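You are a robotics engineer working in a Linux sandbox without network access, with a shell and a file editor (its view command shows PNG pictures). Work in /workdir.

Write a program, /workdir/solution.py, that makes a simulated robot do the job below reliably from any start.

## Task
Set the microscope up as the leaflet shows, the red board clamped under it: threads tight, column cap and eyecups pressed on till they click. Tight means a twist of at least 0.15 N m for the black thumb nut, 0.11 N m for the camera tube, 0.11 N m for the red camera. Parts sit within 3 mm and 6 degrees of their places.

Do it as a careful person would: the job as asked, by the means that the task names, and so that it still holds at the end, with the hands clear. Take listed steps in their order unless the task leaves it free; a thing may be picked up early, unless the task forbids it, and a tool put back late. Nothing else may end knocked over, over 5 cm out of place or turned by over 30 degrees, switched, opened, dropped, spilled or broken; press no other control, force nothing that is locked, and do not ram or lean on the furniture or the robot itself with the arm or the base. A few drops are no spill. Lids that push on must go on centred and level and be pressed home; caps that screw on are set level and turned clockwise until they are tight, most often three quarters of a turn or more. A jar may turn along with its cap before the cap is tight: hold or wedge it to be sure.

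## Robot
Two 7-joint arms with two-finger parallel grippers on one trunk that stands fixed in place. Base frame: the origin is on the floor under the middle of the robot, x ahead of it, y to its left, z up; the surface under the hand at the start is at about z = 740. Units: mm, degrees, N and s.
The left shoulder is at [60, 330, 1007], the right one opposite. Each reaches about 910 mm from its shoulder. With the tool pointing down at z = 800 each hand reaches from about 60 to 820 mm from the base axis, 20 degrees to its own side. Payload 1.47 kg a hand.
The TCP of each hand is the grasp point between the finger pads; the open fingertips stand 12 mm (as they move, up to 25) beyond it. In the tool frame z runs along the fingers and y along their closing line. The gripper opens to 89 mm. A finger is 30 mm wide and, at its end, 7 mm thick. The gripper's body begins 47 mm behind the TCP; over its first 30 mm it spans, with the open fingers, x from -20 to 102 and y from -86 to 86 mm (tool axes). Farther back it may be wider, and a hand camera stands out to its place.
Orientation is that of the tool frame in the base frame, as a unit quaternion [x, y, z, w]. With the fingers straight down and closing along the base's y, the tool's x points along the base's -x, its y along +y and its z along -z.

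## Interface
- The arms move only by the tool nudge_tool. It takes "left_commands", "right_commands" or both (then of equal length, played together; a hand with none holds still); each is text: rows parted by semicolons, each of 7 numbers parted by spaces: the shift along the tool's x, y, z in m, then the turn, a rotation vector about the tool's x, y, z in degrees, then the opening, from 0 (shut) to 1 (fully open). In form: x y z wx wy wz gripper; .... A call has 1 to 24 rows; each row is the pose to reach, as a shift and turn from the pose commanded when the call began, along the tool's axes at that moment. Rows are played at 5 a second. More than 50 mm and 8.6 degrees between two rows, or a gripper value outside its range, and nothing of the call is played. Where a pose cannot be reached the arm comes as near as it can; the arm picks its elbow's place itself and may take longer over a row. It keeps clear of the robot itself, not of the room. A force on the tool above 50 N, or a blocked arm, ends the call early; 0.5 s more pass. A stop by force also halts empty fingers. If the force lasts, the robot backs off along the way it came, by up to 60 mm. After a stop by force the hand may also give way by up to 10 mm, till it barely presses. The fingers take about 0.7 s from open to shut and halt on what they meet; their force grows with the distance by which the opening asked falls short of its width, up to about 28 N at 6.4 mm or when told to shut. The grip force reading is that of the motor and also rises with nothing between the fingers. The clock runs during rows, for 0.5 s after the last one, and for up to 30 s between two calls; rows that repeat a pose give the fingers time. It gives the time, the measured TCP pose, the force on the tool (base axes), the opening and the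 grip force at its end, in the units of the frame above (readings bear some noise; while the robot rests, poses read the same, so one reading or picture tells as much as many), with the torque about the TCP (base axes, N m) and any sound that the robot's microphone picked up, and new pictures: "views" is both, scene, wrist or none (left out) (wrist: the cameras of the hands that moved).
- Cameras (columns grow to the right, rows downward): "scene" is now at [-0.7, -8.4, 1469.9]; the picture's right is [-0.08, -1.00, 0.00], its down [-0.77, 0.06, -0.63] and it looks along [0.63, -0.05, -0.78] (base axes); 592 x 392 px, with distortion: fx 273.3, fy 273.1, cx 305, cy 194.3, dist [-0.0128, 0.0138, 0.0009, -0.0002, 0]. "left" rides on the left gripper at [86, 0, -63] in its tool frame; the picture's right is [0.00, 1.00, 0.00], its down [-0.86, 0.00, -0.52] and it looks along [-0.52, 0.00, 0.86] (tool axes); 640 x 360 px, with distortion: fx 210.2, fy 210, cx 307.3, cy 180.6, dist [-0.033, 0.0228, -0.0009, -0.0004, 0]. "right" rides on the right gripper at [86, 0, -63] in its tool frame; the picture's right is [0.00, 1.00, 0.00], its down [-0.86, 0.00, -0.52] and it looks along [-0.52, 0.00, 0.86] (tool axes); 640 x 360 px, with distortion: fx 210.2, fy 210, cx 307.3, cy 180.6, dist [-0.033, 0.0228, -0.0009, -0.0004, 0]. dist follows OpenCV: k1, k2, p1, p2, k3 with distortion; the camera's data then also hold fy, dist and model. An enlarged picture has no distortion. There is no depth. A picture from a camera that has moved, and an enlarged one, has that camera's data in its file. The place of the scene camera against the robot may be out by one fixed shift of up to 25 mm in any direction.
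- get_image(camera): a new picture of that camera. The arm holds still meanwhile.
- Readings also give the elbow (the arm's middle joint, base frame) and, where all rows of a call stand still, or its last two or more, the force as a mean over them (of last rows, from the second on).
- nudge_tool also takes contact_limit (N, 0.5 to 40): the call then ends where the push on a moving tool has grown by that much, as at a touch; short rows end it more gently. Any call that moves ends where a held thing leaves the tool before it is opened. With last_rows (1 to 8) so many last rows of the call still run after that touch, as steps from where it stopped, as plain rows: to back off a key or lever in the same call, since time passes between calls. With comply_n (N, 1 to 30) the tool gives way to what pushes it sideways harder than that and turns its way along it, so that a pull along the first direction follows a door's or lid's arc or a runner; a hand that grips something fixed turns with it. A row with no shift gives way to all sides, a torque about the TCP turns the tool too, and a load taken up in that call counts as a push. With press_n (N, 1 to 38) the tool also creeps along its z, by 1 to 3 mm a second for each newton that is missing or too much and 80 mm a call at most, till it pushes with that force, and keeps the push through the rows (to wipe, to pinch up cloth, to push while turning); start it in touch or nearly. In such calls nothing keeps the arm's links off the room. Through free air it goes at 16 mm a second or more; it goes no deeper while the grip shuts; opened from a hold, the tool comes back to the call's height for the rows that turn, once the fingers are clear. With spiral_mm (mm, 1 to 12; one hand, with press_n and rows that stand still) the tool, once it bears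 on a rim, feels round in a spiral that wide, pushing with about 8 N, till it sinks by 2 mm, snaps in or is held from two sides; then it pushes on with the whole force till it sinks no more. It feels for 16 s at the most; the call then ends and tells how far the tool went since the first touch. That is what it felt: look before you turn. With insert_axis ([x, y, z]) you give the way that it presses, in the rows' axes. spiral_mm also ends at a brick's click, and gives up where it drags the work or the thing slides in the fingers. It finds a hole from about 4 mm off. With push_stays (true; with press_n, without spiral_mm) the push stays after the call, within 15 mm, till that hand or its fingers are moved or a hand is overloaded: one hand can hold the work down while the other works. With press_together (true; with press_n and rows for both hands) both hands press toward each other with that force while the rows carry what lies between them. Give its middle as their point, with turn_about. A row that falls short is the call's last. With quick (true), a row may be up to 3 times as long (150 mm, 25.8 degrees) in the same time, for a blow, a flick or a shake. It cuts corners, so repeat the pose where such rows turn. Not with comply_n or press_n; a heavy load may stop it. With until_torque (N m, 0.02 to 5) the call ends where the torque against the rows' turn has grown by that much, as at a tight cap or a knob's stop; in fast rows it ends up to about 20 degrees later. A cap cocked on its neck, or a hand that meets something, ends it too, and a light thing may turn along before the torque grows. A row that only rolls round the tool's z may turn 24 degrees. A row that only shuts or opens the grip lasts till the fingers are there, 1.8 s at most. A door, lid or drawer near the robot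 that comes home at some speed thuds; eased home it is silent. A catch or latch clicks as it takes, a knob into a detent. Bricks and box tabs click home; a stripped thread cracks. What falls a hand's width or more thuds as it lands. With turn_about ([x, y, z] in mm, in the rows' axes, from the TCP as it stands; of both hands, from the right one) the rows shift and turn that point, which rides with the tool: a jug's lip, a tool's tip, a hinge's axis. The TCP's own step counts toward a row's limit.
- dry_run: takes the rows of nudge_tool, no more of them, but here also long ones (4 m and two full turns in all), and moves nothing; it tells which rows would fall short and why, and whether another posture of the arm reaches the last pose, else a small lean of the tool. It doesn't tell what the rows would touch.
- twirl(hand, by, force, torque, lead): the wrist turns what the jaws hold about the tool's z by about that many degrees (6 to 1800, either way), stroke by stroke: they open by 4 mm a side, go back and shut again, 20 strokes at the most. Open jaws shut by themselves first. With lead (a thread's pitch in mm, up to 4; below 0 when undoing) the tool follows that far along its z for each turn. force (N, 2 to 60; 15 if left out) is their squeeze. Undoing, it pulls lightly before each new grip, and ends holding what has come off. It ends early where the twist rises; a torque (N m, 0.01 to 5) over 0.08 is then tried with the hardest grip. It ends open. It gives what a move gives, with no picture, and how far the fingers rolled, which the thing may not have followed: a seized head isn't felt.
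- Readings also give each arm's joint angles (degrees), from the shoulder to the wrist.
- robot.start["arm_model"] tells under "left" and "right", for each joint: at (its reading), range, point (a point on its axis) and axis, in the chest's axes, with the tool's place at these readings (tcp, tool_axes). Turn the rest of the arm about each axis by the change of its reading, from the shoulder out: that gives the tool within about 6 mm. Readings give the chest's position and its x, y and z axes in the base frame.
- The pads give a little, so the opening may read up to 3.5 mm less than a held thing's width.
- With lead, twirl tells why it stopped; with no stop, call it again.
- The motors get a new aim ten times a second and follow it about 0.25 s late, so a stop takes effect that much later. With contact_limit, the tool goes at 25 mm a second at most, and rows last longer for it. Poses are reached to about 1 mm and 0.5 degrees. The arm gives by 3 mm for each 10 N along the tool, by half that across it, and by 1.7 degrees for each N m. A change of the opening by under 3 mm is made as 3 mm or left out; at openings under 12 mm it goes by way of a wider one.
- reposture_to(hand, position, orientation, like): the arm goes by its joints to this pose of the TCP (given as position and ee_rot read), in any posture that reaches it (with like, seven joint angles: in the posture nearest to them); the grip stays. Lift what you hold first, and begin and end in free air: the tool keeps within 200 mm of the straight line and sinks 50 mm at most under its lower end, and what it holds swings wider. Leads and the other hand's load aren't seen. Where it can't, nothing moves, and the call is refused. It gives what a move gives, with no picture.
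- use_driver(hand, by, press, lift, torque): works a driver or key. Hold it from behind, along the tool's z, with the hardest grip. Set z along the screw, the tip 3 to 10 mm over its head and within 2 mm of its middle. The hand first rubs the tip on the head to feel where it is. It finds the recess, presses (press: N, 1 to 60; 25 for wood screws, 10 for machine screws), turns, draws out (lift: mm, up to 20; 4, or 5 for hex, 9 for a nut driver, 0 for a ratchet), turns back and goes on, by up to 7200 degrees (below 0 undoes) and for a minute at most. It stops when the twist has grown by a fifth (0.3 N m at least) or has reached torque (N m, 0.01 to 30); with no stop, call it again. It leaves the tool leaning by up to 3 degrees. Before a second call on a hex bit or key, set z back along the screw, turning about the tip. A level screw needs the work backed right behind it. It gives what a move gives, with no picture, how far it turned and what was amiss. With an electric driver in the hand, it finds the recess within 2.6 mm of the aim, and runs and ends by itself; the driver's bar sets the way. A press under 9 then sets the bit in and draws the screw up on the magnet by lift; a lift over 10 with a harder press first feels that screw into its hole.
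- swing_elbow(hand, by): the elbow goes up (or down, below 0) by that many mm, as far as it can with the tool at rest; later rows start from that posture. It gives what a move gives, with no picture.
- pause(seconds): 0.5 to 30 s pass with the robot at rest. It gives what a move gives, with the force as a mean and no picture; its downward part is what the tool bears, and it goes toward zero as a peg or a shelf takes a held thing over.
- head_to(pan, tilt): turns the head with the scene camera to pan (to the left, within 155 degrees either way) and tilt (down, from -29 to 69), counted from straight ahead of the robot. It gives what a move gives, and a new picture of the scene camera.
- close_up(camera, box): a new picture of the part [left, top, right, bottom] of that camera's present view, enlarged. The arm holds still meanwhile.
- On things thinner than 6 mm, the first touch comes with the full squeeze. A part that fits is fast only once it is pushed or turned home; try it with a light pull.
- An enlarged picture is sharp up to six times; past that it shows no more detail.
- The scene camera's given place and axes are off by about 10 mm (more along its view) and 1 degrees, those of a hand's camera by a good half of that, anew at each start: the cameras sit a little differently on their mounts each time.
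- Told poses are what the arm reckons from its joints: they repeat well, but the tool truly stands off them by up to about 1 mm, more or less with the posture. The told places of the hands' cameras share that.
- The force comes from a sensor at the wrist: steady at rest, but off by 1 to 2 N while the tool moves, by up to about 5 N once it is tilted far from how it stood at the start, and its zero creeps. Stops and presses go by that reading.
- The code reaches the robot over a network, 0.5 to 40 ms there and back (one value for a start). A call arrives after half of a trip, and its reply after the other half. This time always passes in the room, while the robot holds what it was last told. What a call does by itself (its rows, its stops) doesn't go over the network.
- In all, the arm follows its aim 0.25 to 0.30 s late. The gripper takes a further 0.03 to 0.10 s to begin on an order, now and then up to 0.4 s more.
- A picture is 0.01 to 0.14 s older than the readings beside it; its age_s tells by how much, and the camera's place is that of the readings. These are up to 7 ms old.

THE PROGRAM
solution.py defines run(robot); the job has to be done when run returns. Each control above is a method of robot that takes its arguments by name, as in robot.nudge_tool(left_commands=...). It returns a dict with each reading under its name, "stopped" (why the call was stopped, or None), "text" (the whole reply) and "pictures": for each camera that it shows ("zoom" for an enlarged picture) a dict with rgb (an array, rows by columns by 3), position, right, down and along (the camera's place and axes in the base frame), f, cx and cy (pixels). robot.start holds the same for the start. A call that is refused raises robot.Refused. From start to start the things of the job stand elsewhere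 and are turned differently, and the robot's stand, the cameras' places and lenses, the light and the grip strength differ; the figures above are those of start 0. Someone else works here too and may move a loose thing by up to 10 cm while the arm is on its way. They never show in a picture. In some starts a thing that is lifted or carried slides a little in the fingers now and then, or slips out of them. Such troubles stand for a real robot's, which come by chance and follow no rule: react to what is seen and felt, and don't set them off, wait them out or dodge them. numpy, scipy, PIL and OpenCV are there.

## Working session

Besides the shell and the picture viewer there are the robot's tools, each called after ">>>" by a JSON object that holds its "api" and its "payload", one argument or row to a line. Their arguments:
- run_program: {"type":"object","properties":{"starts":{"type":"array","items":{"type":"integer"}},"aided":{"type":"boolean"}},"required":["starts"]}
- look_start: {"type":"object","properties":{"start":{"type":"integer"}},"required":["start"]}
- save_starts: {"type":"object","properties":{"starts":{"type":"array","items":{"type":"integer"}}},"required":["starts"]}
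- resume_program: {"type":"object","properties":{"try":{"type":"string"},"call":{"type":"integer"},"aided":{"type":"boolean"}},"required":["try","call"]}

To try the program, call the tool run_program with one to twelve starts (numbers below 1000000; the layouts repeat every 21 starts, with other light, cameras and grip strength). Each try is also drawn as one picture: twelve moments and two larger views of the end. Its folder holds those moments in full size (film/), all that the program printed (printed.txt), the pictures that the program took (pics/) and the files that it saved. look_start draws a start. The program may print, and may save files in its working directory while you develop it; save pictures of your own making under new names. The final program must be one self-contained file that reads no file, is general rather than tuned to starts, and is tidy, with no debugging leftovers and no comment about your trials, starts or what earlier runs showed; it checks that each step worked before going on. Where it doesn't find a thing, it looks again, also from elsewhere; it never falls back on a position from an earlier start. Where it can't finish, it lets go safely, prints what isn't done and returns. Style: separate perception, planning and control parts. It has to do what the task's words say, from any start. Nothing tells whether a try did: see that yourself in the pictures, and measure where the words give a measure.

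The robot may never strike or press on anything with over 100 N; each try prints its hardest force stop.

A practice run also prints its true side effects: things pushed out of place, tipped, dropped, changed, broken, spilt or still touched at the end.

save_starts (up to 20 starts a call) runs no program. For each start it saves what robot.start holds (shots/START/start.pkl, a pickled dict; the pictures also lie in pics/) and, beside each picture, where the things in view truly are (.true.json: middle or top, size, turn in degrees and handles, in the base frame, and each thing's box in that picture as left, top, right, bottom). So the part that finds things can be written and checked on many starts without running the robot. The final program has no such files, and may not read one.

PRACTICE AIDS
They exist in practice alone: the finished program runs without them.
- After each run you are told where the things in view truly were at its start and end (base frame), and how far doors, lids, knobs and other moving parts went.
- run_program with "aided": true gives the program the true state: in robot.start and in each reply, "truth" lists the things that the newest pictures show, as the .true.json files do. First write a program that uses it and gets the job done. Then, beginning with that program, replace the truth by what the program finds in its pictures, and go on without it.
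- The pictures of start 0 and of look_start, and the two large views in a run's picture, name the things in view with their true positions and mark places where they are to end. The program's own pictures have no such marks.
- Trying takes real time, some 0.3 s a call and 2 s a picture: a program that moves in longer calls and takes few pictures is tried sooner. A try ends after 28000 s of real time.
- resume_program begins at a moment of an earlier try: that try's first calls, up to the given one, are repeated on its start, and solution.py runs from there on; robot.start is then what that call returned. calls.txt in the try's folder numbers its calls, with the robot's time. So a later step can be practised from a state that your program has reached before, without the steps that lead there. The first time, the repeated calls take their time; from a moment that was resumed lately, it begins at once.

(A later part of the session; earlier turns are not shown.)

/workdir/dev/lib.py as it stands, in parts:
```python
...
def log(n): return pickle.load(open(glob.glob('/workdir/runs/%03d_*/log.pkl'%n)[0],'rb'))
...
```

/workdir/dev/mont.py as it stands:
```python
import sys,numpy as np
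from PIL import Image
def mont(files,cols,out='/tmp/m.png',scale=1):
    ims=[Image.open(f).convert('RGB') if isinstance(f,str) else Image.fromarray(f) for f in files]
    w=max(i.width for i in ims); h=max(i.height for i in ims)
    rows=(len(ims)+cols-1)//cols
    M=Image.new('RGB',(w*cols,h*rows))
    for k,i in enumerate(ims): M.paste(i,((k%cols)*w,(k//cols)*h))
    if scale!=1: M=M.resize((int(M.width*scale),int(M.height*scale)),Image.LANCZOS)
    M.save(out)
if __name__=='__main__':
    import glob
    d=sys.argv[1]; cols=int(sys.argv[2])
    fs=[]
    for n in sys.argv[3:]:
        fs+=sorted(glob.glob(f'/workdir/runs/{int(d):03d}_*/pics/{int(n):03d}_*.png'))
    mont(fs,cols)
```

```bash
cd /workdir; cat dev/pm.py; cat dev/par.json; cat dev/lib.py; cat dev/xcore.py
```

```text
from mfit import *
S2=(1,-1)
def base(p):
    h=p['b_h']; s=[block('pale',p['b_l'],p['b_w'],0,h,x=p['b_x'],corner=p['b_r']),
       block('pale',p['f_w'],p['f_w'],h,p['f_h'],x=p['c_x']),
       block('pale',p['f2_w'],p['f2_w'],p['f_h'],p['f2_h'],x=p['c_x']),
       block('pale',p['c_w'],p['c_w'],p['f2_h'],p['c_h'],x=p['c_x'],fillet=p['c_f'])]
    for a in S2:
        for b in S2:
            s.append(block('dark',p['g_t'],p['g_l'],h,p['g_h'],x=a*p['g_x'],y=b*p['g_y']))
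            s.append(block('dark',p['g_l'],p['g_t'],h,p['g_h'],x=a*p['g2_x'],y=b*p['g2_y']))
            s.append(block('dark',p['s_t'],p['s_l'],h,p['s_h'],x=b*p['s_o'],y=a*p['s_y']))
            s.append(block('dark',p['s_l'],p['s_t'],h,p['s_h'],y=a*p['s_y']+b*p['s_o']))
    return s
def finger(p):
    s=[]
    for a in S2:
        F=shift(0,a*p['w'],p['tip'])@turn(X,-90*a)
        s.append(block('dark',p['p_w'],p['p_l'],0,p['p_t'],frame=F@shift(0,a*(p['p_l']/2+p['p_in'])),corner=p['p_r']))
        s.append(block('dark',p['q_w'],p['q_l'],p['p_t'],p['q_t'],frame=F@shift(0,a*p['q_l']/2),corner=p['q_r']))
        s.append(block('dark',p['r_w'],p['r_l'],p['q_t'],p['r_t'],frame=F@shift(0,a*(p['r_l']/2+p['r_in'])),corner=p['r_r']))
    return s
def holder(p):
    h=p['h_h']; s=[block('blue',p['h_w'],p['h_l'],0,h,fillet=.5)]
    for a in S2:
        s.append(drum('pale',p['h_sd'],h,p['h_sh'],y=a*p['h_sy'],fillet=1.))
        s.append(block('blue',p['h_rw'],p['h_rl'],h,p['h_rh'],y=a*p['h_ry']))
        for b in S2:
            s.append(block('blue',2,p['h_rl'],h,p['h_wh'],x=b*p['h_wx'],y=a*p['h_ry']))
            s.append(block('blue',1.5,8,h,p['h_gh'],x=b*p['h_gx'],y=a*p['h_gy'],crisp=False))
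    return s
def board(p):
    return [block('red',p['o_w'],p['o_l'],0,p['o_h'],corner=p['o_r']),block('dark',p['o_c'],p['o_c'],p['o_h'],p['o_ch'],y=p['o_cy']),block('pale',p['o_s'],p['o_s'],p['o_h'],p['o_sh'],y=p['o_sy'],corner=1.5)]
def clamp(p):
    return [block('pale',p['k_w'],p['k_l'],0,p['k_h'],fillet=p['k_f'],bore=p['k_b'],round_bore=True)]
def nut(p):
    return [drum('dark',p['n_hd'],0,p['n_hh'],bore=p['n_b']),drum('dark',p['n_d'],p['n_hh'],p['n_h'],bore=p['n_b'],fillet=p['n_f'])]
def sleeve(p):
    return [block('dark',p['v_w'],p['v_w'],0,p['v_h'],bore=p['v_b'],fillet=.4)]
def cap(p):
    return [block('dark',p['a_w'],p['a_w'],0,p['a_m']),block('dark',p['a_w'],p['a_w'],p['a_m'],p['a_h'],flare=-p['a_c'])]
def cup(p):
    return [drum('dark',p['u_d'],0,p['u_h'],flare=p['u_f'],bore=p['u_b'])]
def eyep(p):
    return [drum('pale',p['e_bd'],0,p['e_bh'],fillet=1.2),drum('dark',p['e_d'],p['e_bh'],p['e_w0']),drum('pale',p['e_d'],p['e_w0'],p['e_w1']),drum('dark',p['e_d'],p['e_w1'],p['e_m'],fillet=.5),drum('dark',p['e_td'],p['e_m'],p['e_h'],fillet=1.4),drum('grey',p['e_ld'],p['e_h'],p['e_h']+.2)]
def tube(p):
    return [drum('dark',p['t_d'],0,p['t_m'],fillet=.6),drum('pale',p['t_bd'],p['t_m'],p['t_h'],fillet=1.2)]
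def cam(p):
    return [drum('pale',p['m_rd'],0,p['m_rh']),block('red',p['m_w'],p['m_w'],p['m_rh'],p['m_h'],corner=p['m_f'],fillet=p['m_f'])]
def lamp(p):
    E=shift(0,0,p['l_n'])@turn(Y,p['l_a'])
    H=shift(p['l_hx'],0,p['l_hz'])@turn(Y,p['l_ha'])
    return [block('pale',p['l_w'],p['l_w'],0,p['l_h'],fillet=p['l_f'],corner=.5),drum('dark',p['l_d'],p['l_h'],p['l_n']),drum('dark',p['l_d'],0,p['l_e'],frame=E,crisp=False),drum('dark',p['l_hd'],-p['l_hl']/2,p['l_hl']/2,frame=H,fillet=2)]
def arm(p):
    s=[block('pale',p['i_w'],p['i_w'],0,p['i_h'],bore=p['i_b'],fillet=.6),block('pale',p['i_nl'],p['i_nw'],p['i_n0'],p['i_n1'],x=-p['i_w']/2-p['i_nl']/2,fillet=.6),
       drum('dark',p['i_rd'],p['i_r0'],p['i_r1'],x=-p['i_rx'],bore=p['i_rb'],fillet=.6)]
    for a in S2:
        s.append(drum('dark',p['i_kd'],p['i_k0'],p['i_k1'],frame=shift(-p['i_kx'],0,p['i_kz'])@turn(X,90*a),fillet=1.2))
        s.append(block('pale',p['i_ll'],p['i_lw'],p['i_n1'],p['i_lh'],x=-p['i_lx'],y=a*p['i_ly']))
    return s
def zoom(p):
    return [drum('dark',p['z_od'],0,p['z_oh'],fillet=.8),drum('pale',p['z_d'],p['z_oh'],p['z_c0'],fillet=p['z_f']),drum('pale',p['z_cd'],p['z_c0'],p['z_c1'],fillet=.8),
       drum('dark',p['z_gd'],p['z_c1'],p['z_g1']),block('pale',p['z_w'],p['z_w'],p['z_g1'],p['z_h'],bore=p['z_b'],fillet=.3),block('red',p['z_tl'],p['z_tw'],p['z_t0'],p['z_t1'],x=p['z_tx'],fillet=.5)]
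def head(p):
    s=[block('pale',p['d_tw'],p['d_tw'],0,p['d_th'],fillet=1.),block('pale',p['d_l'],p['d_w'],p['d_th'],p['d_h'],x=p['d_x'],corner=p['d_f'],fillet=p['d_f']),
       block('pale',p['d_bl'],p['d_bw'],p['d_b0'],p['d_b1'],x=p['d_bx'],corner=p['d_bf'],fillet=p['d_bf']),
       drum('dark',p['d_pd'],p['d_h'],p['d_ph'],x=p['d_px']),drum('pale',p['d_md'],p['d_ph'],p['d_mh'],x=p['d_px'],fillet=1.2)]
    for a in S2:
        F=shift(p['d_ex'],a*p['d_ey'],p['d_ez'])@turn(Y,-p['d_ea'])
        s.append(drum('dark',p['d_ed'],-p['d_el'],0,frame=F,bore=p['d_eb']))
        s.append(drum('pale',p['d_sd'],-p['d_sl'],-p['d_el'],frame=F,fillet=1.))
    return s
B={k:globals()[k] for k in 'base finger holder board clamp nut sleeve cap cup eyep tube cam lamp arm zoom head'.split()}
P=dict(b_h=20,b_l=190,b_w=240,b_x=37,b_r=15,f_w=48,f_h=26,f2_w=40,f2_h=30,c_x=98,c_w=28,c_h=220,c_f=1.,g_t=3,g_l=16,g_h=26,g_x=28,g_y=56.5,g2_x=18.5,g2_y=66,s_t=3.5,s_l=27,s_h=38,s_o=14.5,s_y=97,
 w=44.4,tip=12,p_w=28,p_l=56,p_t=2,p_in=1,p_r=3,q_w=30,q_l=58,q_t=6,q_r=3,r_w=16,r_l=50,r_t=11,r_in=9,r_r=4)
P.update(h_h=12,h_w=52,h_l=128,h_sd=6,h_sh=35,h_sy=44,h_rw=18,h_rl=9,h_rh=13.6,h_ry=56,h_wh=19,h_wx=9.5,h_gh=14,h_gx=18,h_gy=27,
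 o_w=34,o_l=62,o_h=1.6,o_r=3,o_c=14,o_ch=3,o_cy=13,o_s=22,o_sh=4,o_sy=-9, k_w=16,k_l=34,k_h=8,k_f=.8,k_b=4,
 n_hd=15,n_hh=4,n_b=3.2,n_d=23.6,n_h=13,n_f=.8, v_w=38,v_h=110,v_b=15.5, a_w=34,a_m=14,a_h=16,a_c=2, u_d=31,u_h=14,u_f=2.5,u_b=12.5,
 e_bd=23,e_bh=20,e_d=29,e_w0=24.5,e_w1=26.5,e_m=42,e_td=24,e_h=48,e_ld=17, t_d=32,t_m=38,t_bd=20,t_h=45, m_rd=30,m_rh=8,m_w=46,m_h=44,m_f=2.5,
 l_w=24,l_h=36,l_f=1.5,l_d=7,l_n=75,l_a=45,l_e=20,l_hx=24,l_hz=83,l_ha=120,l_hd=18,l_hl=20,
 i_w=52,i_h=60,i_b=15.5,i_nl=36,i_nw=40,i_n0=8,i_n1=40,i_rd=74,i_r0=22,i_r1=40,i_rx=97,i_rb=29,i_kd=34,i_k0=25,i_k1=41,i_kx=42,i_kz=22,i_ll=12,i_lw=4,i_lh=46,i_lx=54,i_ly=7,
 z_od=46,z_oh=10,z_d=54,z_c0=46,z_f=3,z_cd=64,z_c1=52,z_gd=54,z_g1=86,z_w=48,z_h=108,z_b=19.5,z_tl=16,z_tw=9,z_t0=46,z_t1=51,z_tx=38,
 d_tw=34,d_th=16,d_l=60,d_w=52,d_h=54,d_x=8,d_f=5,d_bl=30,d_bw=98,d_b0=20,d_b1=42,d_bx=-28,d_bf=5,d_pd=29,d_ph=58,d_px=18,d_md=19,d_mh=66,d_ex=-46,d_ey=32,d_ez=84,d_ea=25,d_ed=31,d_el=28,d_eb=13,d_sd=35,d_sl=48)
import os
PF='/workdir/dev/par.json'
def loadP():
    if os.path.exists(PF): P.update(json.load(open(PF)))
def saveP(keys):
    old=json.load(open(PF)) if os.path.exists(PF) else {}
    old.update({k:round(float(P[k]),2) for k in keys}); json.dump(old,open(PF,'w'))
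def keys(*pre): return [k for k in P if k.split('_')[0] in pre]
{"b_h": 16.54, "b_l": 189.98, "b_x": 34.96, "b_r": 16.4, "f_w": 48.21, "f_h": 23.43, "f2_w": 41.82, "f2_h": 26.45, "c_x": 97.05, "c_w": 25.98, "c_h": 212.3, "g_t": 2.9, "g_l": 15.92, "g_h": 21.23, "g_x": 29.07, "g_y": 56.44, "g2_x": 18.45, "g2_y": 66.96, "s_t": 3.42, "s_l": 24.81, "s_h": 32.21, "s_o": 14.66, "s_y": 95.96, "p_w": 29.32, "p_l": 38.0, "p_t": 1.95, "p_in": 1.1, "p_r": 3.01, "q_w": 32.0, "q_l": 40.0, "q_t": 6.9, "q_r": 3.88, "r_w": 17.86, "r_l": 36.0, "r_t": 11.67, "r_in": 7.37, "r_r": 4.0, "tip": 12.3, "h_h": 12.78, "h_sd": 5.96, "h_sh": 33.63, "h_sy": 44.02, "h_ry": 56.13, "h_wh": 18.62, "h_wx": 9.5, "o_h": 2.23, "o_c": 14.03, "o_ch": 3.44, "o_cy": 12.96, "o_s": 22.09, "o_sh": 4.29, "o_sy": -8.99, "k_b": 3.95, "n_hd": 16.99, "n_hh": 3.74, "n_d": 24.0, "n_b": 3.2, "n_h": 13.0, "a_m": 14.0, "a_c": 2.0, "a_h": 16.0, "u_d": 31.05, "u_f": 2.46, "u_b": 13.0, "u_h": 13.72, "v_b": 15.67, "v_h": 108.96, "e_bd": 23.04, "e_bh": 19.56, "e_d": 29.99, "e_w0": 24.25, "e_w1": 26.4, "e_m": 41.53, "e_td": 24.01, "e_h": 47.38, "e_ld": 17.0, "z_od": 47.69, "z_oh": 9.42, "z_d": 54.2, "z_c0": 48.7, "z_f": 3.0, "z_cd": 66.36, "z_c1": 54.17, "z_gd": 56.65, "z_g1": 85.39, "z_w": 46.3, "z_h": 106.85, "z_b": 18.84, "z_tl": 15.99, "z_tw": 9.42, "z_t0": 49.0, "z_t1": 53.0, "z_tx": 37.98, "t_d": 28.99, "t_m": 34.86, "t_bd": 20.11, "t_h": 41.43, "m_rd": 30.39, "m_rh": 7.33, "m_w": 45.65, "m_h": 43.06, "m_f": 3.08, "l_h": 37.67, "l_f": -0.04, "l_d": 6.6, "l_hx": 25.06, "l_hz": 80.08, "l_ha": 124.45, "l_hd": 17.98, "l_hl": 19.72, "i_w": 52.19, "i_b": 15.15, "i_nl": 38.13, "i_nw": 40.57, "i_n0": 8.98, "i_n1": 31.15, "i_rd": 73.97, "i_r0": 12.36, "i_r1": 31.06, "i_rx": 97.07, "i_rb": 27.44, "i_kd": 34.03, "i_k0": 26.66, "i_k1":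 40.6, "i_kx": 40.86, "i_kz": 16.42, "i_ll": 11.17, "i_lw": 3.76, "i_lh": 39.04, "i_lx": 54.58, "i_ly": 9.19, "d_tw": 33.81, "d_th": 18.97, "d_l": 61.04, "d_w": 54.08, "d_h": 58.15, "d_x": 8.98, "d_f": 5.97, "d_bl": 30.81, "d_bw": 98.05, "d_b0": 22.34, "d_b1": 36.81, "d_bx": -27.28, "d_bf": 8.43, "d_pd": 29.82, "d_ph": 61.54, "d_px": 17.36, "d_md": 20.09, "d_mh": 68.85, "d_ex": -46.73, "d_ey": 31.08, "d_ez": 81.72, "d_ea": 30.1, "d_ed": 29.78, "d_el": 24.39, "d_eb": 14.97, "d_sd": 34.38, "d_sl": 44.4}import glob,sys,pickle,time,json
sys.path.insert(0,'/workdir/dev')
def load_src(ns,upto='99'):
    for f in sorted(glob.glob('/workdir/src/*.py')):
        if f.split('/')[-1][:2]<=upto: exec(compile(open(f).read(),f,'exec'),ns)
load_src(globals())
from mont import mont
np.set_printoptions(precision=2,suppress=True,linewidth=170)
def log(n): return pickle.load(open(glob.glob('/workdir/runs/%03d_*/log.pkl'%n)[0],'rb'))
def overlay(view,bodies,k=1,crop=None,others=(),flip=True,gain=1.0):
    im=cv2.resize((255*(view.rgb/255.)**(1/gain)).astype(np.uint8),None,fx=k,fy=k,interpolation=cv2.INTER_CUBIC); al=[]
    for b in bodies:
        i,l,t,_,_=visible_edges(b,view,[o for o in list(bodies)+list(others) if o is not b])
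        if not len(l): continue
        P=carry(b.frame,l); uv=view.project(P); al.append(uv)
        d=t@b.frame[:3,:3].T*b.shape.spacing*.2
        for a,c in zip(view.project(P-d),view.project(P+d)):
            cv2.line(im,tuple(np.round(((a+.5)*k-.5)*16).astype(int).tolist()),tuple(np.round(((c+.5)*k-.5)*16).astype(int).tolist()),(0,255,0),1,cv2.LINE_AA,4)
    if crop and al:
        uv=np.vstack(al); c=(uv.min(0)+uv.max(0))/2*k; h=max((uv.max(0)-uv.min(0)).max()*k/2*1.12,20)
        s=crop/2/h; im=cv2.warpAffine(im,np.array([[s,0,crop/2-s*c[0]],[0,s,crop/2-s*c[1]]]),(crop,crop),flags=cv2.INTER_AREA if s<1 else cv2.INTER_LINEAR)
    return im[::-1,::-1].copy() if flip else im
import numpy as np, pickle, time
from scipy.spatial.transform import Rotation as Rot
def pose(p,R=np.eye(3)):
    T=np.eye(4); T[:3,:3]=R; T[:3,3]=p; return T
def inv(T):
    return pose(-T[:3,:3].T@T[:3,3],T[:3,:3].T)
def rot(axis,deg):
    a={'x':[1,0,0],'y':[0,1,0],'z':[0,0,1]}[axis] if isinstance(axis,str) else axis
    a=np.array(a,float); return Rot.from_rotvec(a/np.linalg.norm(a)*np.radians(deg)).as_matrix()
DOWN=np.diag([-1.,1,-1])
CAM=pose([86,0,-63],np.array([[0,1,0],[-0.8567,0,-0.5157],[-0.5157,0,0.8567]]).T)
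def down(p,yaw=0,pitch=0):
    return pose(p,rot('z',yaw)@rot('y',-pitch)@DOWN)
def look_pose(target,dist,yaw,elev):
    "tool pose whose camera looks at target from dist, heading yaw, elev deg below horizontal"
    R=rot('z',yaw)@rot('y',elev-58.95)@DOWN
    al=R@CAM[:3,2]
    c=np.array(target)-dist*al
    return pose(c-R@CAM[:3,3],R)
class X:
    def __init__(s,robot):
        s.r=robot; s.last=robot.start; s.g={'left':1.,'right':1.}; s.log=[]
    def T(s,h):
        return pose(s.last[h+'_position'],Rot.from_quat(s.last[h+'_ee_rot']).as_matrix())
    def call(s,name,**k):
        r=getattr(s.r,name)(**k)
        if 'left_position' in r: s.last=r
        return r
    def move(s,h,T,g=None,step=45,astep=8,hold=0,**k):
        if g is not None: s.g[h]=g
        while True:
            D=inv(s.T(h))@T; t=D[:3,3]; w=Rot.from_matrix(D[:3,:3]).as_rotvec(degrees=True)
            n=int(max(1,np.ceil(np.linalg.norm(t)/step),np.ceil(np.linalg.norm(w)/astep)))
            m=min(n,24-hold)
            fr=[i/n for i in range(1,m+1)]+[m/n]*hold
            rows=';'.join(' '.join('%.5f'%v for v in [*(t*f/1000),*(w*f),s.g[h]]) for f in fr)
            r=s.call('nudge_tool',**{h+'_commands':rows},**k)
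            if m==n or r['stopped']: break
        E=inv(s.T(h))@T
        e=np.linalg.norm(E[:3,3]); a=np.degrees(Rot.from_matrix(E[:3,:3]).magnitude())
        if r['stopped'] or e>3 or a>2: print('move',h,np.round(T[:3,3]),'err %.1f %.1f'%(e,a),r['stopped'])
        return r
    def pic(s,cam,box=None,tag=''):
        r=s.call('get_image',camera=cam) if box is None else s.call('close_up',camera=cam,box=[int(round(b)) for b in box])
        p=dict(list(r['pictures'].values())[0]); p['cam']=cam; p['tag']=tag; p['box']=box
        p['state']={k:v for k,v in s.last.items() if k not in('pictures','text')}
        s.log.append(p); return p
    def save(s,name='log.pkl'):
        pickle.dump(s.log,open(name,'wb'))
    def zoom(s,h,z,c=(307,180),tag=''):
        w,hh=320/z,180/z
        return s.pic(h,[c[0]-w,c[1]-hh,c[0]+w,c[1]+hh],tag)
    def park(s):
        s.move('left',down([280,470,1050])); s.move('right',down([280,-470,1050]))
def rodr(a,t):
    K=np.array([[0,-a[2],a[1]],[a[2],0,-a[0]],[-a[1],a[0],0]])
    return np.eye(3)+np.sin(t)*K+(1-np.cos(t))*K@K
class Kin:
    def __init__(s,start,h):
        m=start['arm_model'][h]; s.q0=np.array(m['at']); s.lim=np.array(m['range'])
        s.pt=np.array(m['point'])+np.array(start['chest position']); s.ax=np.array(m['axis']); s.ax/=np.linalg.norm(s.ax,axis=1)[:,None]
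        s.T0=pose(np.array(m['tcp'])+np.array(start['chest position']),Rot.from_matrix(np.array(m['tool_axes']).T).as_matrix())
    def fk(s,q):
        R=np.eye(3); t=np.zeros(3); P=[];A=[]
        for i in range(7):
            P.append(R@s.pt[i]+t); A.append(R@s.ax[i])
            Ri=rodr(s.ax[i],np.radians(q[i]-s.q0[i])); t=t+R@(s.pt[i]-Ri@s.pt[i]); R=R@Ri
        return pose(t,R)@s.T0,np.array(P),np.array(A)
    def ik(s,T,q,it=60,free7=True):
        q=np.array(q,float); lo,hi=s.lim[:,0]+4,s.lim[:,1]-4
        if free7: lo=lo.copy();hi=hi.copy();lo[6]=-1e3;hi[6]=1e3
        for k in range(it):
            F,P,A=s.fk(q)
            e=np.r_[T[:3,3]-F[:3,3],200*Rot.from_matrix(T[:3,:3]@F[:3,:3].T).as_rotvec()]
            if np.linalg.norm(e)<.3: return q
            J=np.vstack([np.cross(A,F[:3,3]-P).T,200*A.T])
            d=J.T@np.linalg.solve(J@J.T+100*np.eye(6),e); d*=min(1,.3/np.abs(d).max())
            q=np.clip(q+np.degrees(d),lo,hi)
        return None
def goto(x,h,T,**k):
    K=Kin(x.r.start,h); q=np.array(x.last[h+'_joint angles'])
    q2=K.ik(T,q)
    if q2 is None: print('no ik',h,np.round(T[:3,3])); return False
    if abs(q2[6])>172 or np.degrees(Rot.from_matrix((inv(x.T(h))@T)[:3,:3]).magnitude())>120:
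        q2[6]=(q2[6]+180)%360-180
        try:
            x.call('reposture_to',hand=h,position=[float(v) for v in T[:3,3]],orientation=[float(v) for v in Rot.from_matrix(T[:3,:3]).as_quat()],like=[float(v) for v in q2])
        except x.r.Refused as e:
            print('refused',e); return False
    x.move(h,T,**k); return True
def proj(p,P):
    d=np.atleast_2d(P)-p['position']; z=d@p['along']
    return np.c_[p['cx']+p['f']*(d@p['right'])/z,p['cy']+p['f']*(d@p['down'])/z]
def shoot(x,h,c,r,tag=''):
    "zoomed picture of a ball"
    C=x.T(h)@CAM; d=C[:3,:3].T@(np.array(c)-C[:3,3]); u=307+210*d[0]/d[2]; v=180+210*d[1]/d[2]
    z=np.clip(180/(210*r/d[2]),1.1,6)
    u=np.clip(u,320/z,640-320/z); v=np.clip(v,180/z,360-180/z)
    return x.zoom(h,z,(u,v),tag)
```

View /workdir/start0/pics/000_scene.png

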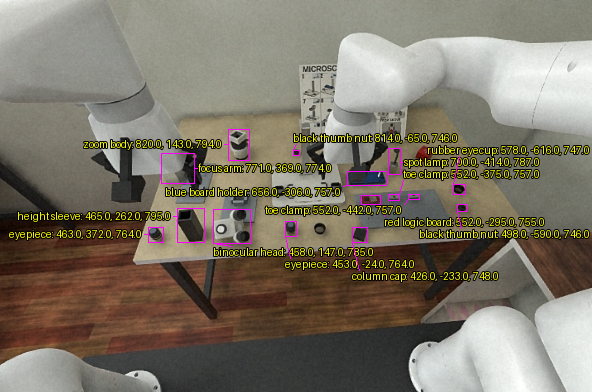

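```bash
cd /workdir; cat dev/e4.py; cat dev/mfit.py; cat dev/mont.py; ls shots/0 shots/0/pics; python3 -c "
import json;d=json.load(open('shots/0/pics/000_scene.true.json'));print(json.dumps(d)[:2500])"
```

```text
def run(robot):
    t0=time.time()
    x=X(robot); x.park()
    for h,ys in(('left',(510,300,90)),('right',(-560,-340,-120))):
        for k,(xx,pitch,y) in enumerate([(516,0,y) for y in ys]+[(685,11,y) for y in ys[::-1]]):
            x.move(h,down([xx,y,1050],0,pitch))
            if k==0:
                x.pic(h,[70,195,300,324],'finger'); x.pic(h,[315,195,545,324],'finger')
            x.pic(h,[125,0,489,205],'survey')
        x.move(h,down([280,470 if h=='left' else -470,1050]))
    s=robot.start['pictures']['scene']
    for y in (330,-50,-430):
        u,v=proj(s,[640,y,760])[0]; w=s['f']*.3
        x.pic('scene',[u-w,v-w*.66,u+w,v+w*.66],'scene')
    if abs(robot.start['left_position'][0]-455.9)<1:
        import re
        for z,pitch in((780,0),(1060,0),(800,45)):
            x.move('left',down([600,330,max(z,1000)],0,pitch))
            rows=[]
            for r in range(600,900,4):
                D=inv(x.T('left'))@down([60+r,330,z],0,pitch); rows.append((r,' '.join('%.5f'%v for v in [*D[:3,3]/1000,0,0,0,1])))
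            a={780:22,1060:0,800:51}[z]
            print(z,pitch,rows[a][0],robot.dry_run(left_commands=';'.join(t for r,t in rows[a:a+24]))['text'][:260])
    x.save()
"""dev: joint fit of model parameters, poses and camera mounts"""
from lib import *
import re
class Inst:
    def __init__(s,name,frame,views,sig=(30,30,30,10,10,30),rigid=None):
        s.name,s.frame,s.views,s.sig=name,frame,views,np.array(sig,float); s.f0=frame.copy(); s.rigid=rigid
def edge_local(shape,idx,view,frame):
    rows=shape.edges[idx]; point,first,second,radius=rows[:,:3],rows[:,3:6],rows[:,6:9],rows[:,9]
    sight=unit(carry(inverse(frame),view.eye)-point); f0=(first*sight).sum(1); f1=(second*sight).sum(1)
    out=unit(np.where((f0*f1<0)[:,None],first*np.abs(f1)[:,None]+second*np.abs(f0)[:,None],first+second))
    return point+radius[:,None]*out
def mfit(build,par,free,insts,mounts,sched=((6,3),(4,1.5),(2,.7),(1.2,.35),(1,.25)),viewsig=(.5,.05),verbose=True):
    """build[name](par)->solids; mounts: list of mount arrays that are free"""
    views=list({id(v):v for i in insts for v in i.views}.values())
    for v in views:
        if not hasattr(v,'told0'): v.told0=v.told.copy()
    p0=dict(par)
    nP=len(free); oI=nP; oM=oI+6*len(insts); oV=oM+6*len(mounts); N=oV+6*len(views)
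    names={i.name for i in insts}
    for reach,tol in sched:
      for rep in range(2):
        sh={n:Shape(build[n](par),SP.get(n,2.)) for n in names}
        dsh={}
        for n in names:
            for k in free:
                for e in (1e-3,-1e-3):
                    q=dict(par); q[k]+=e; s2=Shape(build[n](q),SP.get(n,2.))
                    if s2.edges.shape==sh[n].edges.shape:
                        if np.abs(s2.edges-sh[n].edges).max()>1e-7: dsh[n,k]=(s2,e)
                        break
        Ms=[]
        for ii,i in enumerate(insts):
            i.body=Body(sh[i.name],i.frame)
            for v in i.views:
                m=EdgeMatch(i.body,v,reach)
                if len(m.local)>3:
                    m.ii=ii; m.D={k:(edge_local(dsh[i.name,k][0],m.index,v,i.frame)-m.local)/dsh[i.name,k][1] for k in free if (i.name,k) in dsh}; Ms.append(m)
        for it in range(4):
            H=np.zeros((N,N)); g=np.zeros(N); tot=[]
            for m in Ms:
                i=insts[m.ii]; r,w=m.misfit(tol); J=np.zeros((len(r),N)); L=m.leverage(i.body.frame)
                J[:,oI+6*m.ii:oI+6*m.ii+6]=L
                for k,D in m.D.items(): J[:,free.index(k)]=(L[:,:3]*D).sum(1)
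                Lc=-m.leverage(m.view.frame)
                for mi,mt in enumerate(mounts):
                    if mt is m.view.mount: J[:,oM+6*mi:oM+6*mi+6]=Lc
                vi=[id(v) for v in views].index(id(m.view))
                if not getattr(m.view,'rigid',False): J[:,oV+6*vi:oV+6*vi+6]=Lc
                W=w/(max(tol/m.scale,1)**2)/4
                H+=J.T@(J*W[:,None]); g+=J.T@(W*r); tot.append((w.mean(),np.sqrt((w*r*r).sum()/max(w.sum(),1e-9))*m.scale)); m.q=tot[-1]
            pr=np.zeros(N); x=np.zeros(N)
            pr[:nP]=1/3.**2; x[:nP]=[par[k]-p0[k] for k in free]
            for ii,i in enumerate(insts): pr[oI+6*ii:oI+6*ii+6]=1/i.sig**2; x[oI+6*ii:oI+6*ii+6]=twist_of(inverse(i.f0)@i.body.frame)
            for mi,mt in enumerate(mounts): pr[oM+6*mi:oM+6*mi+6]=[1/25]*3+[1/.6**2]*3; x[oM+6*mi:oM+6*mi+6]=twist_of(mt)
            for vi,v in enumerate(views): pr[oV+6*vi:oV+6*vi+6]=[1/viewsig[0]**2]*3+[1/viewsig[1]**2]*3; x[oV+6*vi:oV+6*vi+6]=twist_of(inverse(v.told0)@v.told)
            d=np.linalg.solve(H+np.diag(pr),g-pr*x)
            for k,e in zip(free,d): par[k]+=e
            for m in Ms:
                for k,D in m.D.items(): m.local=m.local+D*d[free.index(k)]
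            for ii,i in enumerate(insts): i.body.frame=i.frame=i.body.frame@frame_of(d[oI+6*ii:oI+6*ii+6])
            for mi,mt in enumerate(mounts): mt[:]=mt@frame_of(d[oM+6*mi:oM+6*mi+6])
            for vi,v in enumerate(views): v.told=v.told@frame_of(d[oV+6*vi:oV+6*vi+6])
    for i in insts: i.body=Body(Shape(build[i.name](par),SP.get(i.name,2.)),i.frame)
    if verbose:
        sd=np.sqrt(np.diag(np.linalg.inv(H+np.diag(pr))))
        print(' '.join('%s=%.2f(%.2f)'%(k,par[k],s) for k,s in zip(free,sd)))
        for ii,i in enumerate(insts): print(i.name,twist_of(i.frame),'q',np.mean([m.q for m in Ms if m.ii==ii],axis=0))
        for mt in mounts: print('mount',twist_of(mt))
        print('view dev rms',np.sqrt(np.mean([twist_of(inverse(v.told0)@v.told)**2 for v in views],axis=0)))
SP={'base':4.}
import sys,numpy as np
from PIL import Image
def mont(files,cols,out='/tmp/m.png',scale=1):
    ims=[Image.open(f).convert('RGB') if isinstance(f,str) else Image.fromarray(f) for f in files]
    w=max(i.width for i in ims); h=max(i.height for i in ims)
    rows=(len(ims)+cols-1)//cols
    M=Image.new('RGB',(w*cols,h*rows))
    for k,i in enumerate(ims): M.paste(i,((k%cols)*w,(k//cols)*h))
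    if scale!=1: M=M.resize((int(M.width*scale),int(M.height*scale)),Image.LANCZOS)
    M.save(out)
if __name__=='__main__':
    import glob
    d=sys.argv[1]; cols=int(sys.argv[2])
    fs=[]
    for n in sys.argv[3:]:
        fs+=sorted(glob.glob(f'/workdir/runs/{int(d):03d}_*/pics/{int(n):03d}_*.png'))
    mont(fs,cols)
shots/0:
pics
start.pkl

shots/0/pics:
000_left.json
000_left.png
000_left.true.json
000_right.json
000_right.png
000_right.true.json
000_scene.json
000_scene.png
000_scene.true.json
{"time_s": 0.0, "things": [{"name": "blue board holder", "centre": [656.0, -306.0, 757.0], "size": [128.0, 52.0, 35.0], "yaw": -91.0, "tilt": 0, "foot_top_z": [740.0, 775.0], "box": [347, 171, 386, 185]}, {"name": "red logic board", "centre": [552.0, -295.0, 755.0], "size": [62.0, 34.0, 4.0], "yaw": -90.0, "tilt": 0, "foot_top_z": [753.0, 757.0], "box": [361, 195, 380, 204]}, {"name": "toe clamp", "centre": [552.0, -375.0, 757.0], "size": [34.0, 16.0, 8.0], "yaw": -90.0, "tilt": 0, "foot_top_z": [753.0, 761.0], "box": [388, 194, 399, 200]}, {"name": "toe clamp", "centre": [552.0, -442.0, 757.0], "size": [34.0, 16.0, 8.0], "yaw": -90.0, "tilt": 0, "foot_top_z": [753.0, 761.0], "box": [408, 194, 419, 199]}, {"name": "height sleeve", "centre": [465.0, 262.0, 795.0], "size": [38.0, 38.0, 110.0], "yaw": 3.0, "tilt": 0, "foot_top_z": [740.0, 850.0], "box": [177, 208, 204, 242]}, {"name": "focus arm", "centre": [771.0, 369.0, 774.0], "size": [82.0, 160.0, 60.0], "yaw": 81.0, "tilt": 5, "foot_top_z": [738.0, 810.0], "box": [161, 153, 194, 183]}, {"name": "zoom body", "centre": [820.0, 143.0, 794.0], "size": [64.0, 78.0, 108.0], "yaw": -128.0, "tilt": 0, "foot_top_z": [740.0, 848.0], "box": [228, 129, 249, 160]}, {"name": "binocular head", "centre": [458.0, 147.0, 785.0], "size": [98.0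, 99.0, 90.0], "yaw": 8.0, "tilt": 35, "foot_top_z": [720.0, 850.0], "box": [213, 209, 250, 243]}, {"name": "eyepiece", "centre": [463.0, 372.0, 764.0], "size": [29.0, 29.0, 48.0], "yaw": 115.0, "tilt": 0, "foot_top_z": [740.0, 788.0], "box": [148, 227, 163, 242]}, {"name": "eyepiece", "centre": [453.0, -24.0, 764.0], "size": [29.0, 29.0, 48.0], "yaw": 3.0, "tilt": 0, "foot_top_z": [740.0, 788.0], "box": [285, 221, 296, 236]}, {"name": "spot lamp", "centre": [700.0, -414.0, 787.0], "size": [49.0, 24.0, 93.0], "yaw": -12.0, "tilt": 0, "foot_top_z": [740.0, 833.0], "box": [388, 148, 400, 174]}, {"name": "spot lamp", "centre": [781.0, -247.0, 787.0], "size": [49.0, 24.0, 93.0], "yaw": -15.0, "tilt": 0, "foot_top_z": [740.0, 833.0]}, {"name": "black thumb nut", "centre": [814.0, -65.0, 746.0], "size": [24.0, 24.0, 13.0], "yaw": -76.0, "tilt": 0, "foot_top_z": [740.0, 753.0], "box": [293, 150, 299, 155]}, {"name": "black thumb nut", "centre": [498.0, -590.0, 746.0], "size": [24.0, 24.0, 13.0], "yaw": 148.0, "tilt": 0, "foot_top_z": [740.0, 753.0], "box": [457, 204, 466, 211]}, {"name": "column cap", "centre": [426.0, -233.0, 748.0], "size": [34.0, 34.0, 16.0], "yaw": -29.0, "tilt": 0, "foo
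```

```bash
cd /workdir/dev; cat > sv.py <<'E'
from lib import *
def slog(s): return pickle.load(open('/workdir/runs/%03d_start%d/log.pkl'%(7 if s<10 else 8,s),'rb'))
if __name__=='__main__':
    L=slog(int(sys.argv[1]))
    S=[p['rgb'][::-1,::-1] for p in L if p['tag']=='survey']
    # order: far row left->right, near row
    o=[5,4,3,9,10,11,0,1,2,8,7,6]
    mont([S[i] for i in [5,4,3,0,1,2,9,10,11,8,7,6]],3)
E
python3 sv.py 0
```

```text
(no output)
```

View /tmp/m.png

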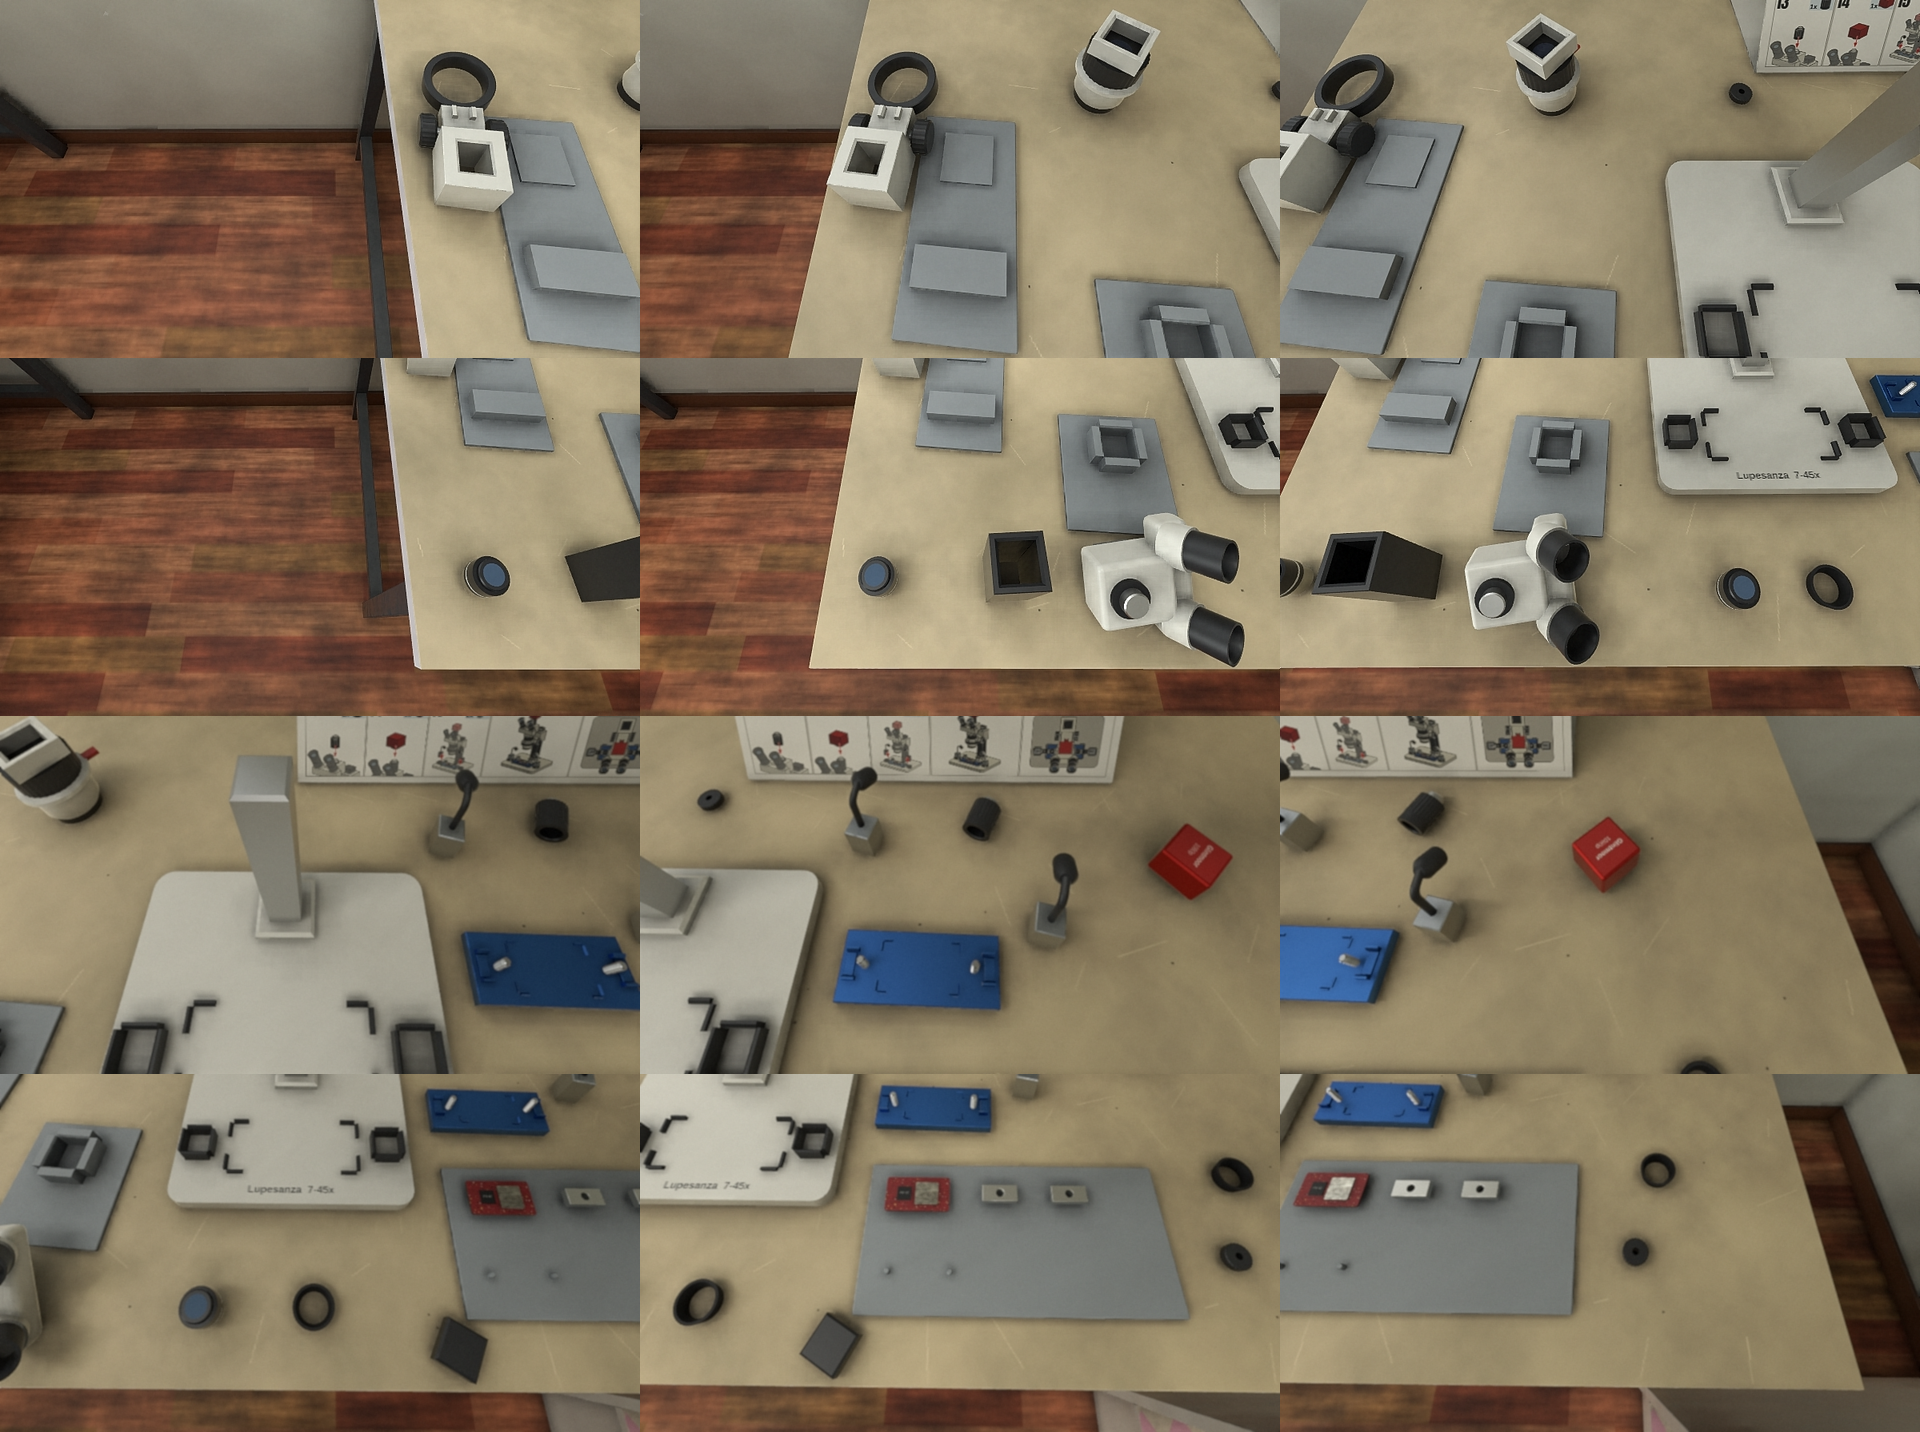

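```bash
cd /workdir/dev; cat > sv2.py <<'E'
from sv import *
ims=[]
for s in range(20):
    L=slog(s); S=[p['rgb'][::-1,::-1] for p in L if p['tag']=='survey']
    ims+= [S[1],S[7]]
mont(ims,5,scale=.6)
E
python3 sv2.py
```

```text
(no output)
```

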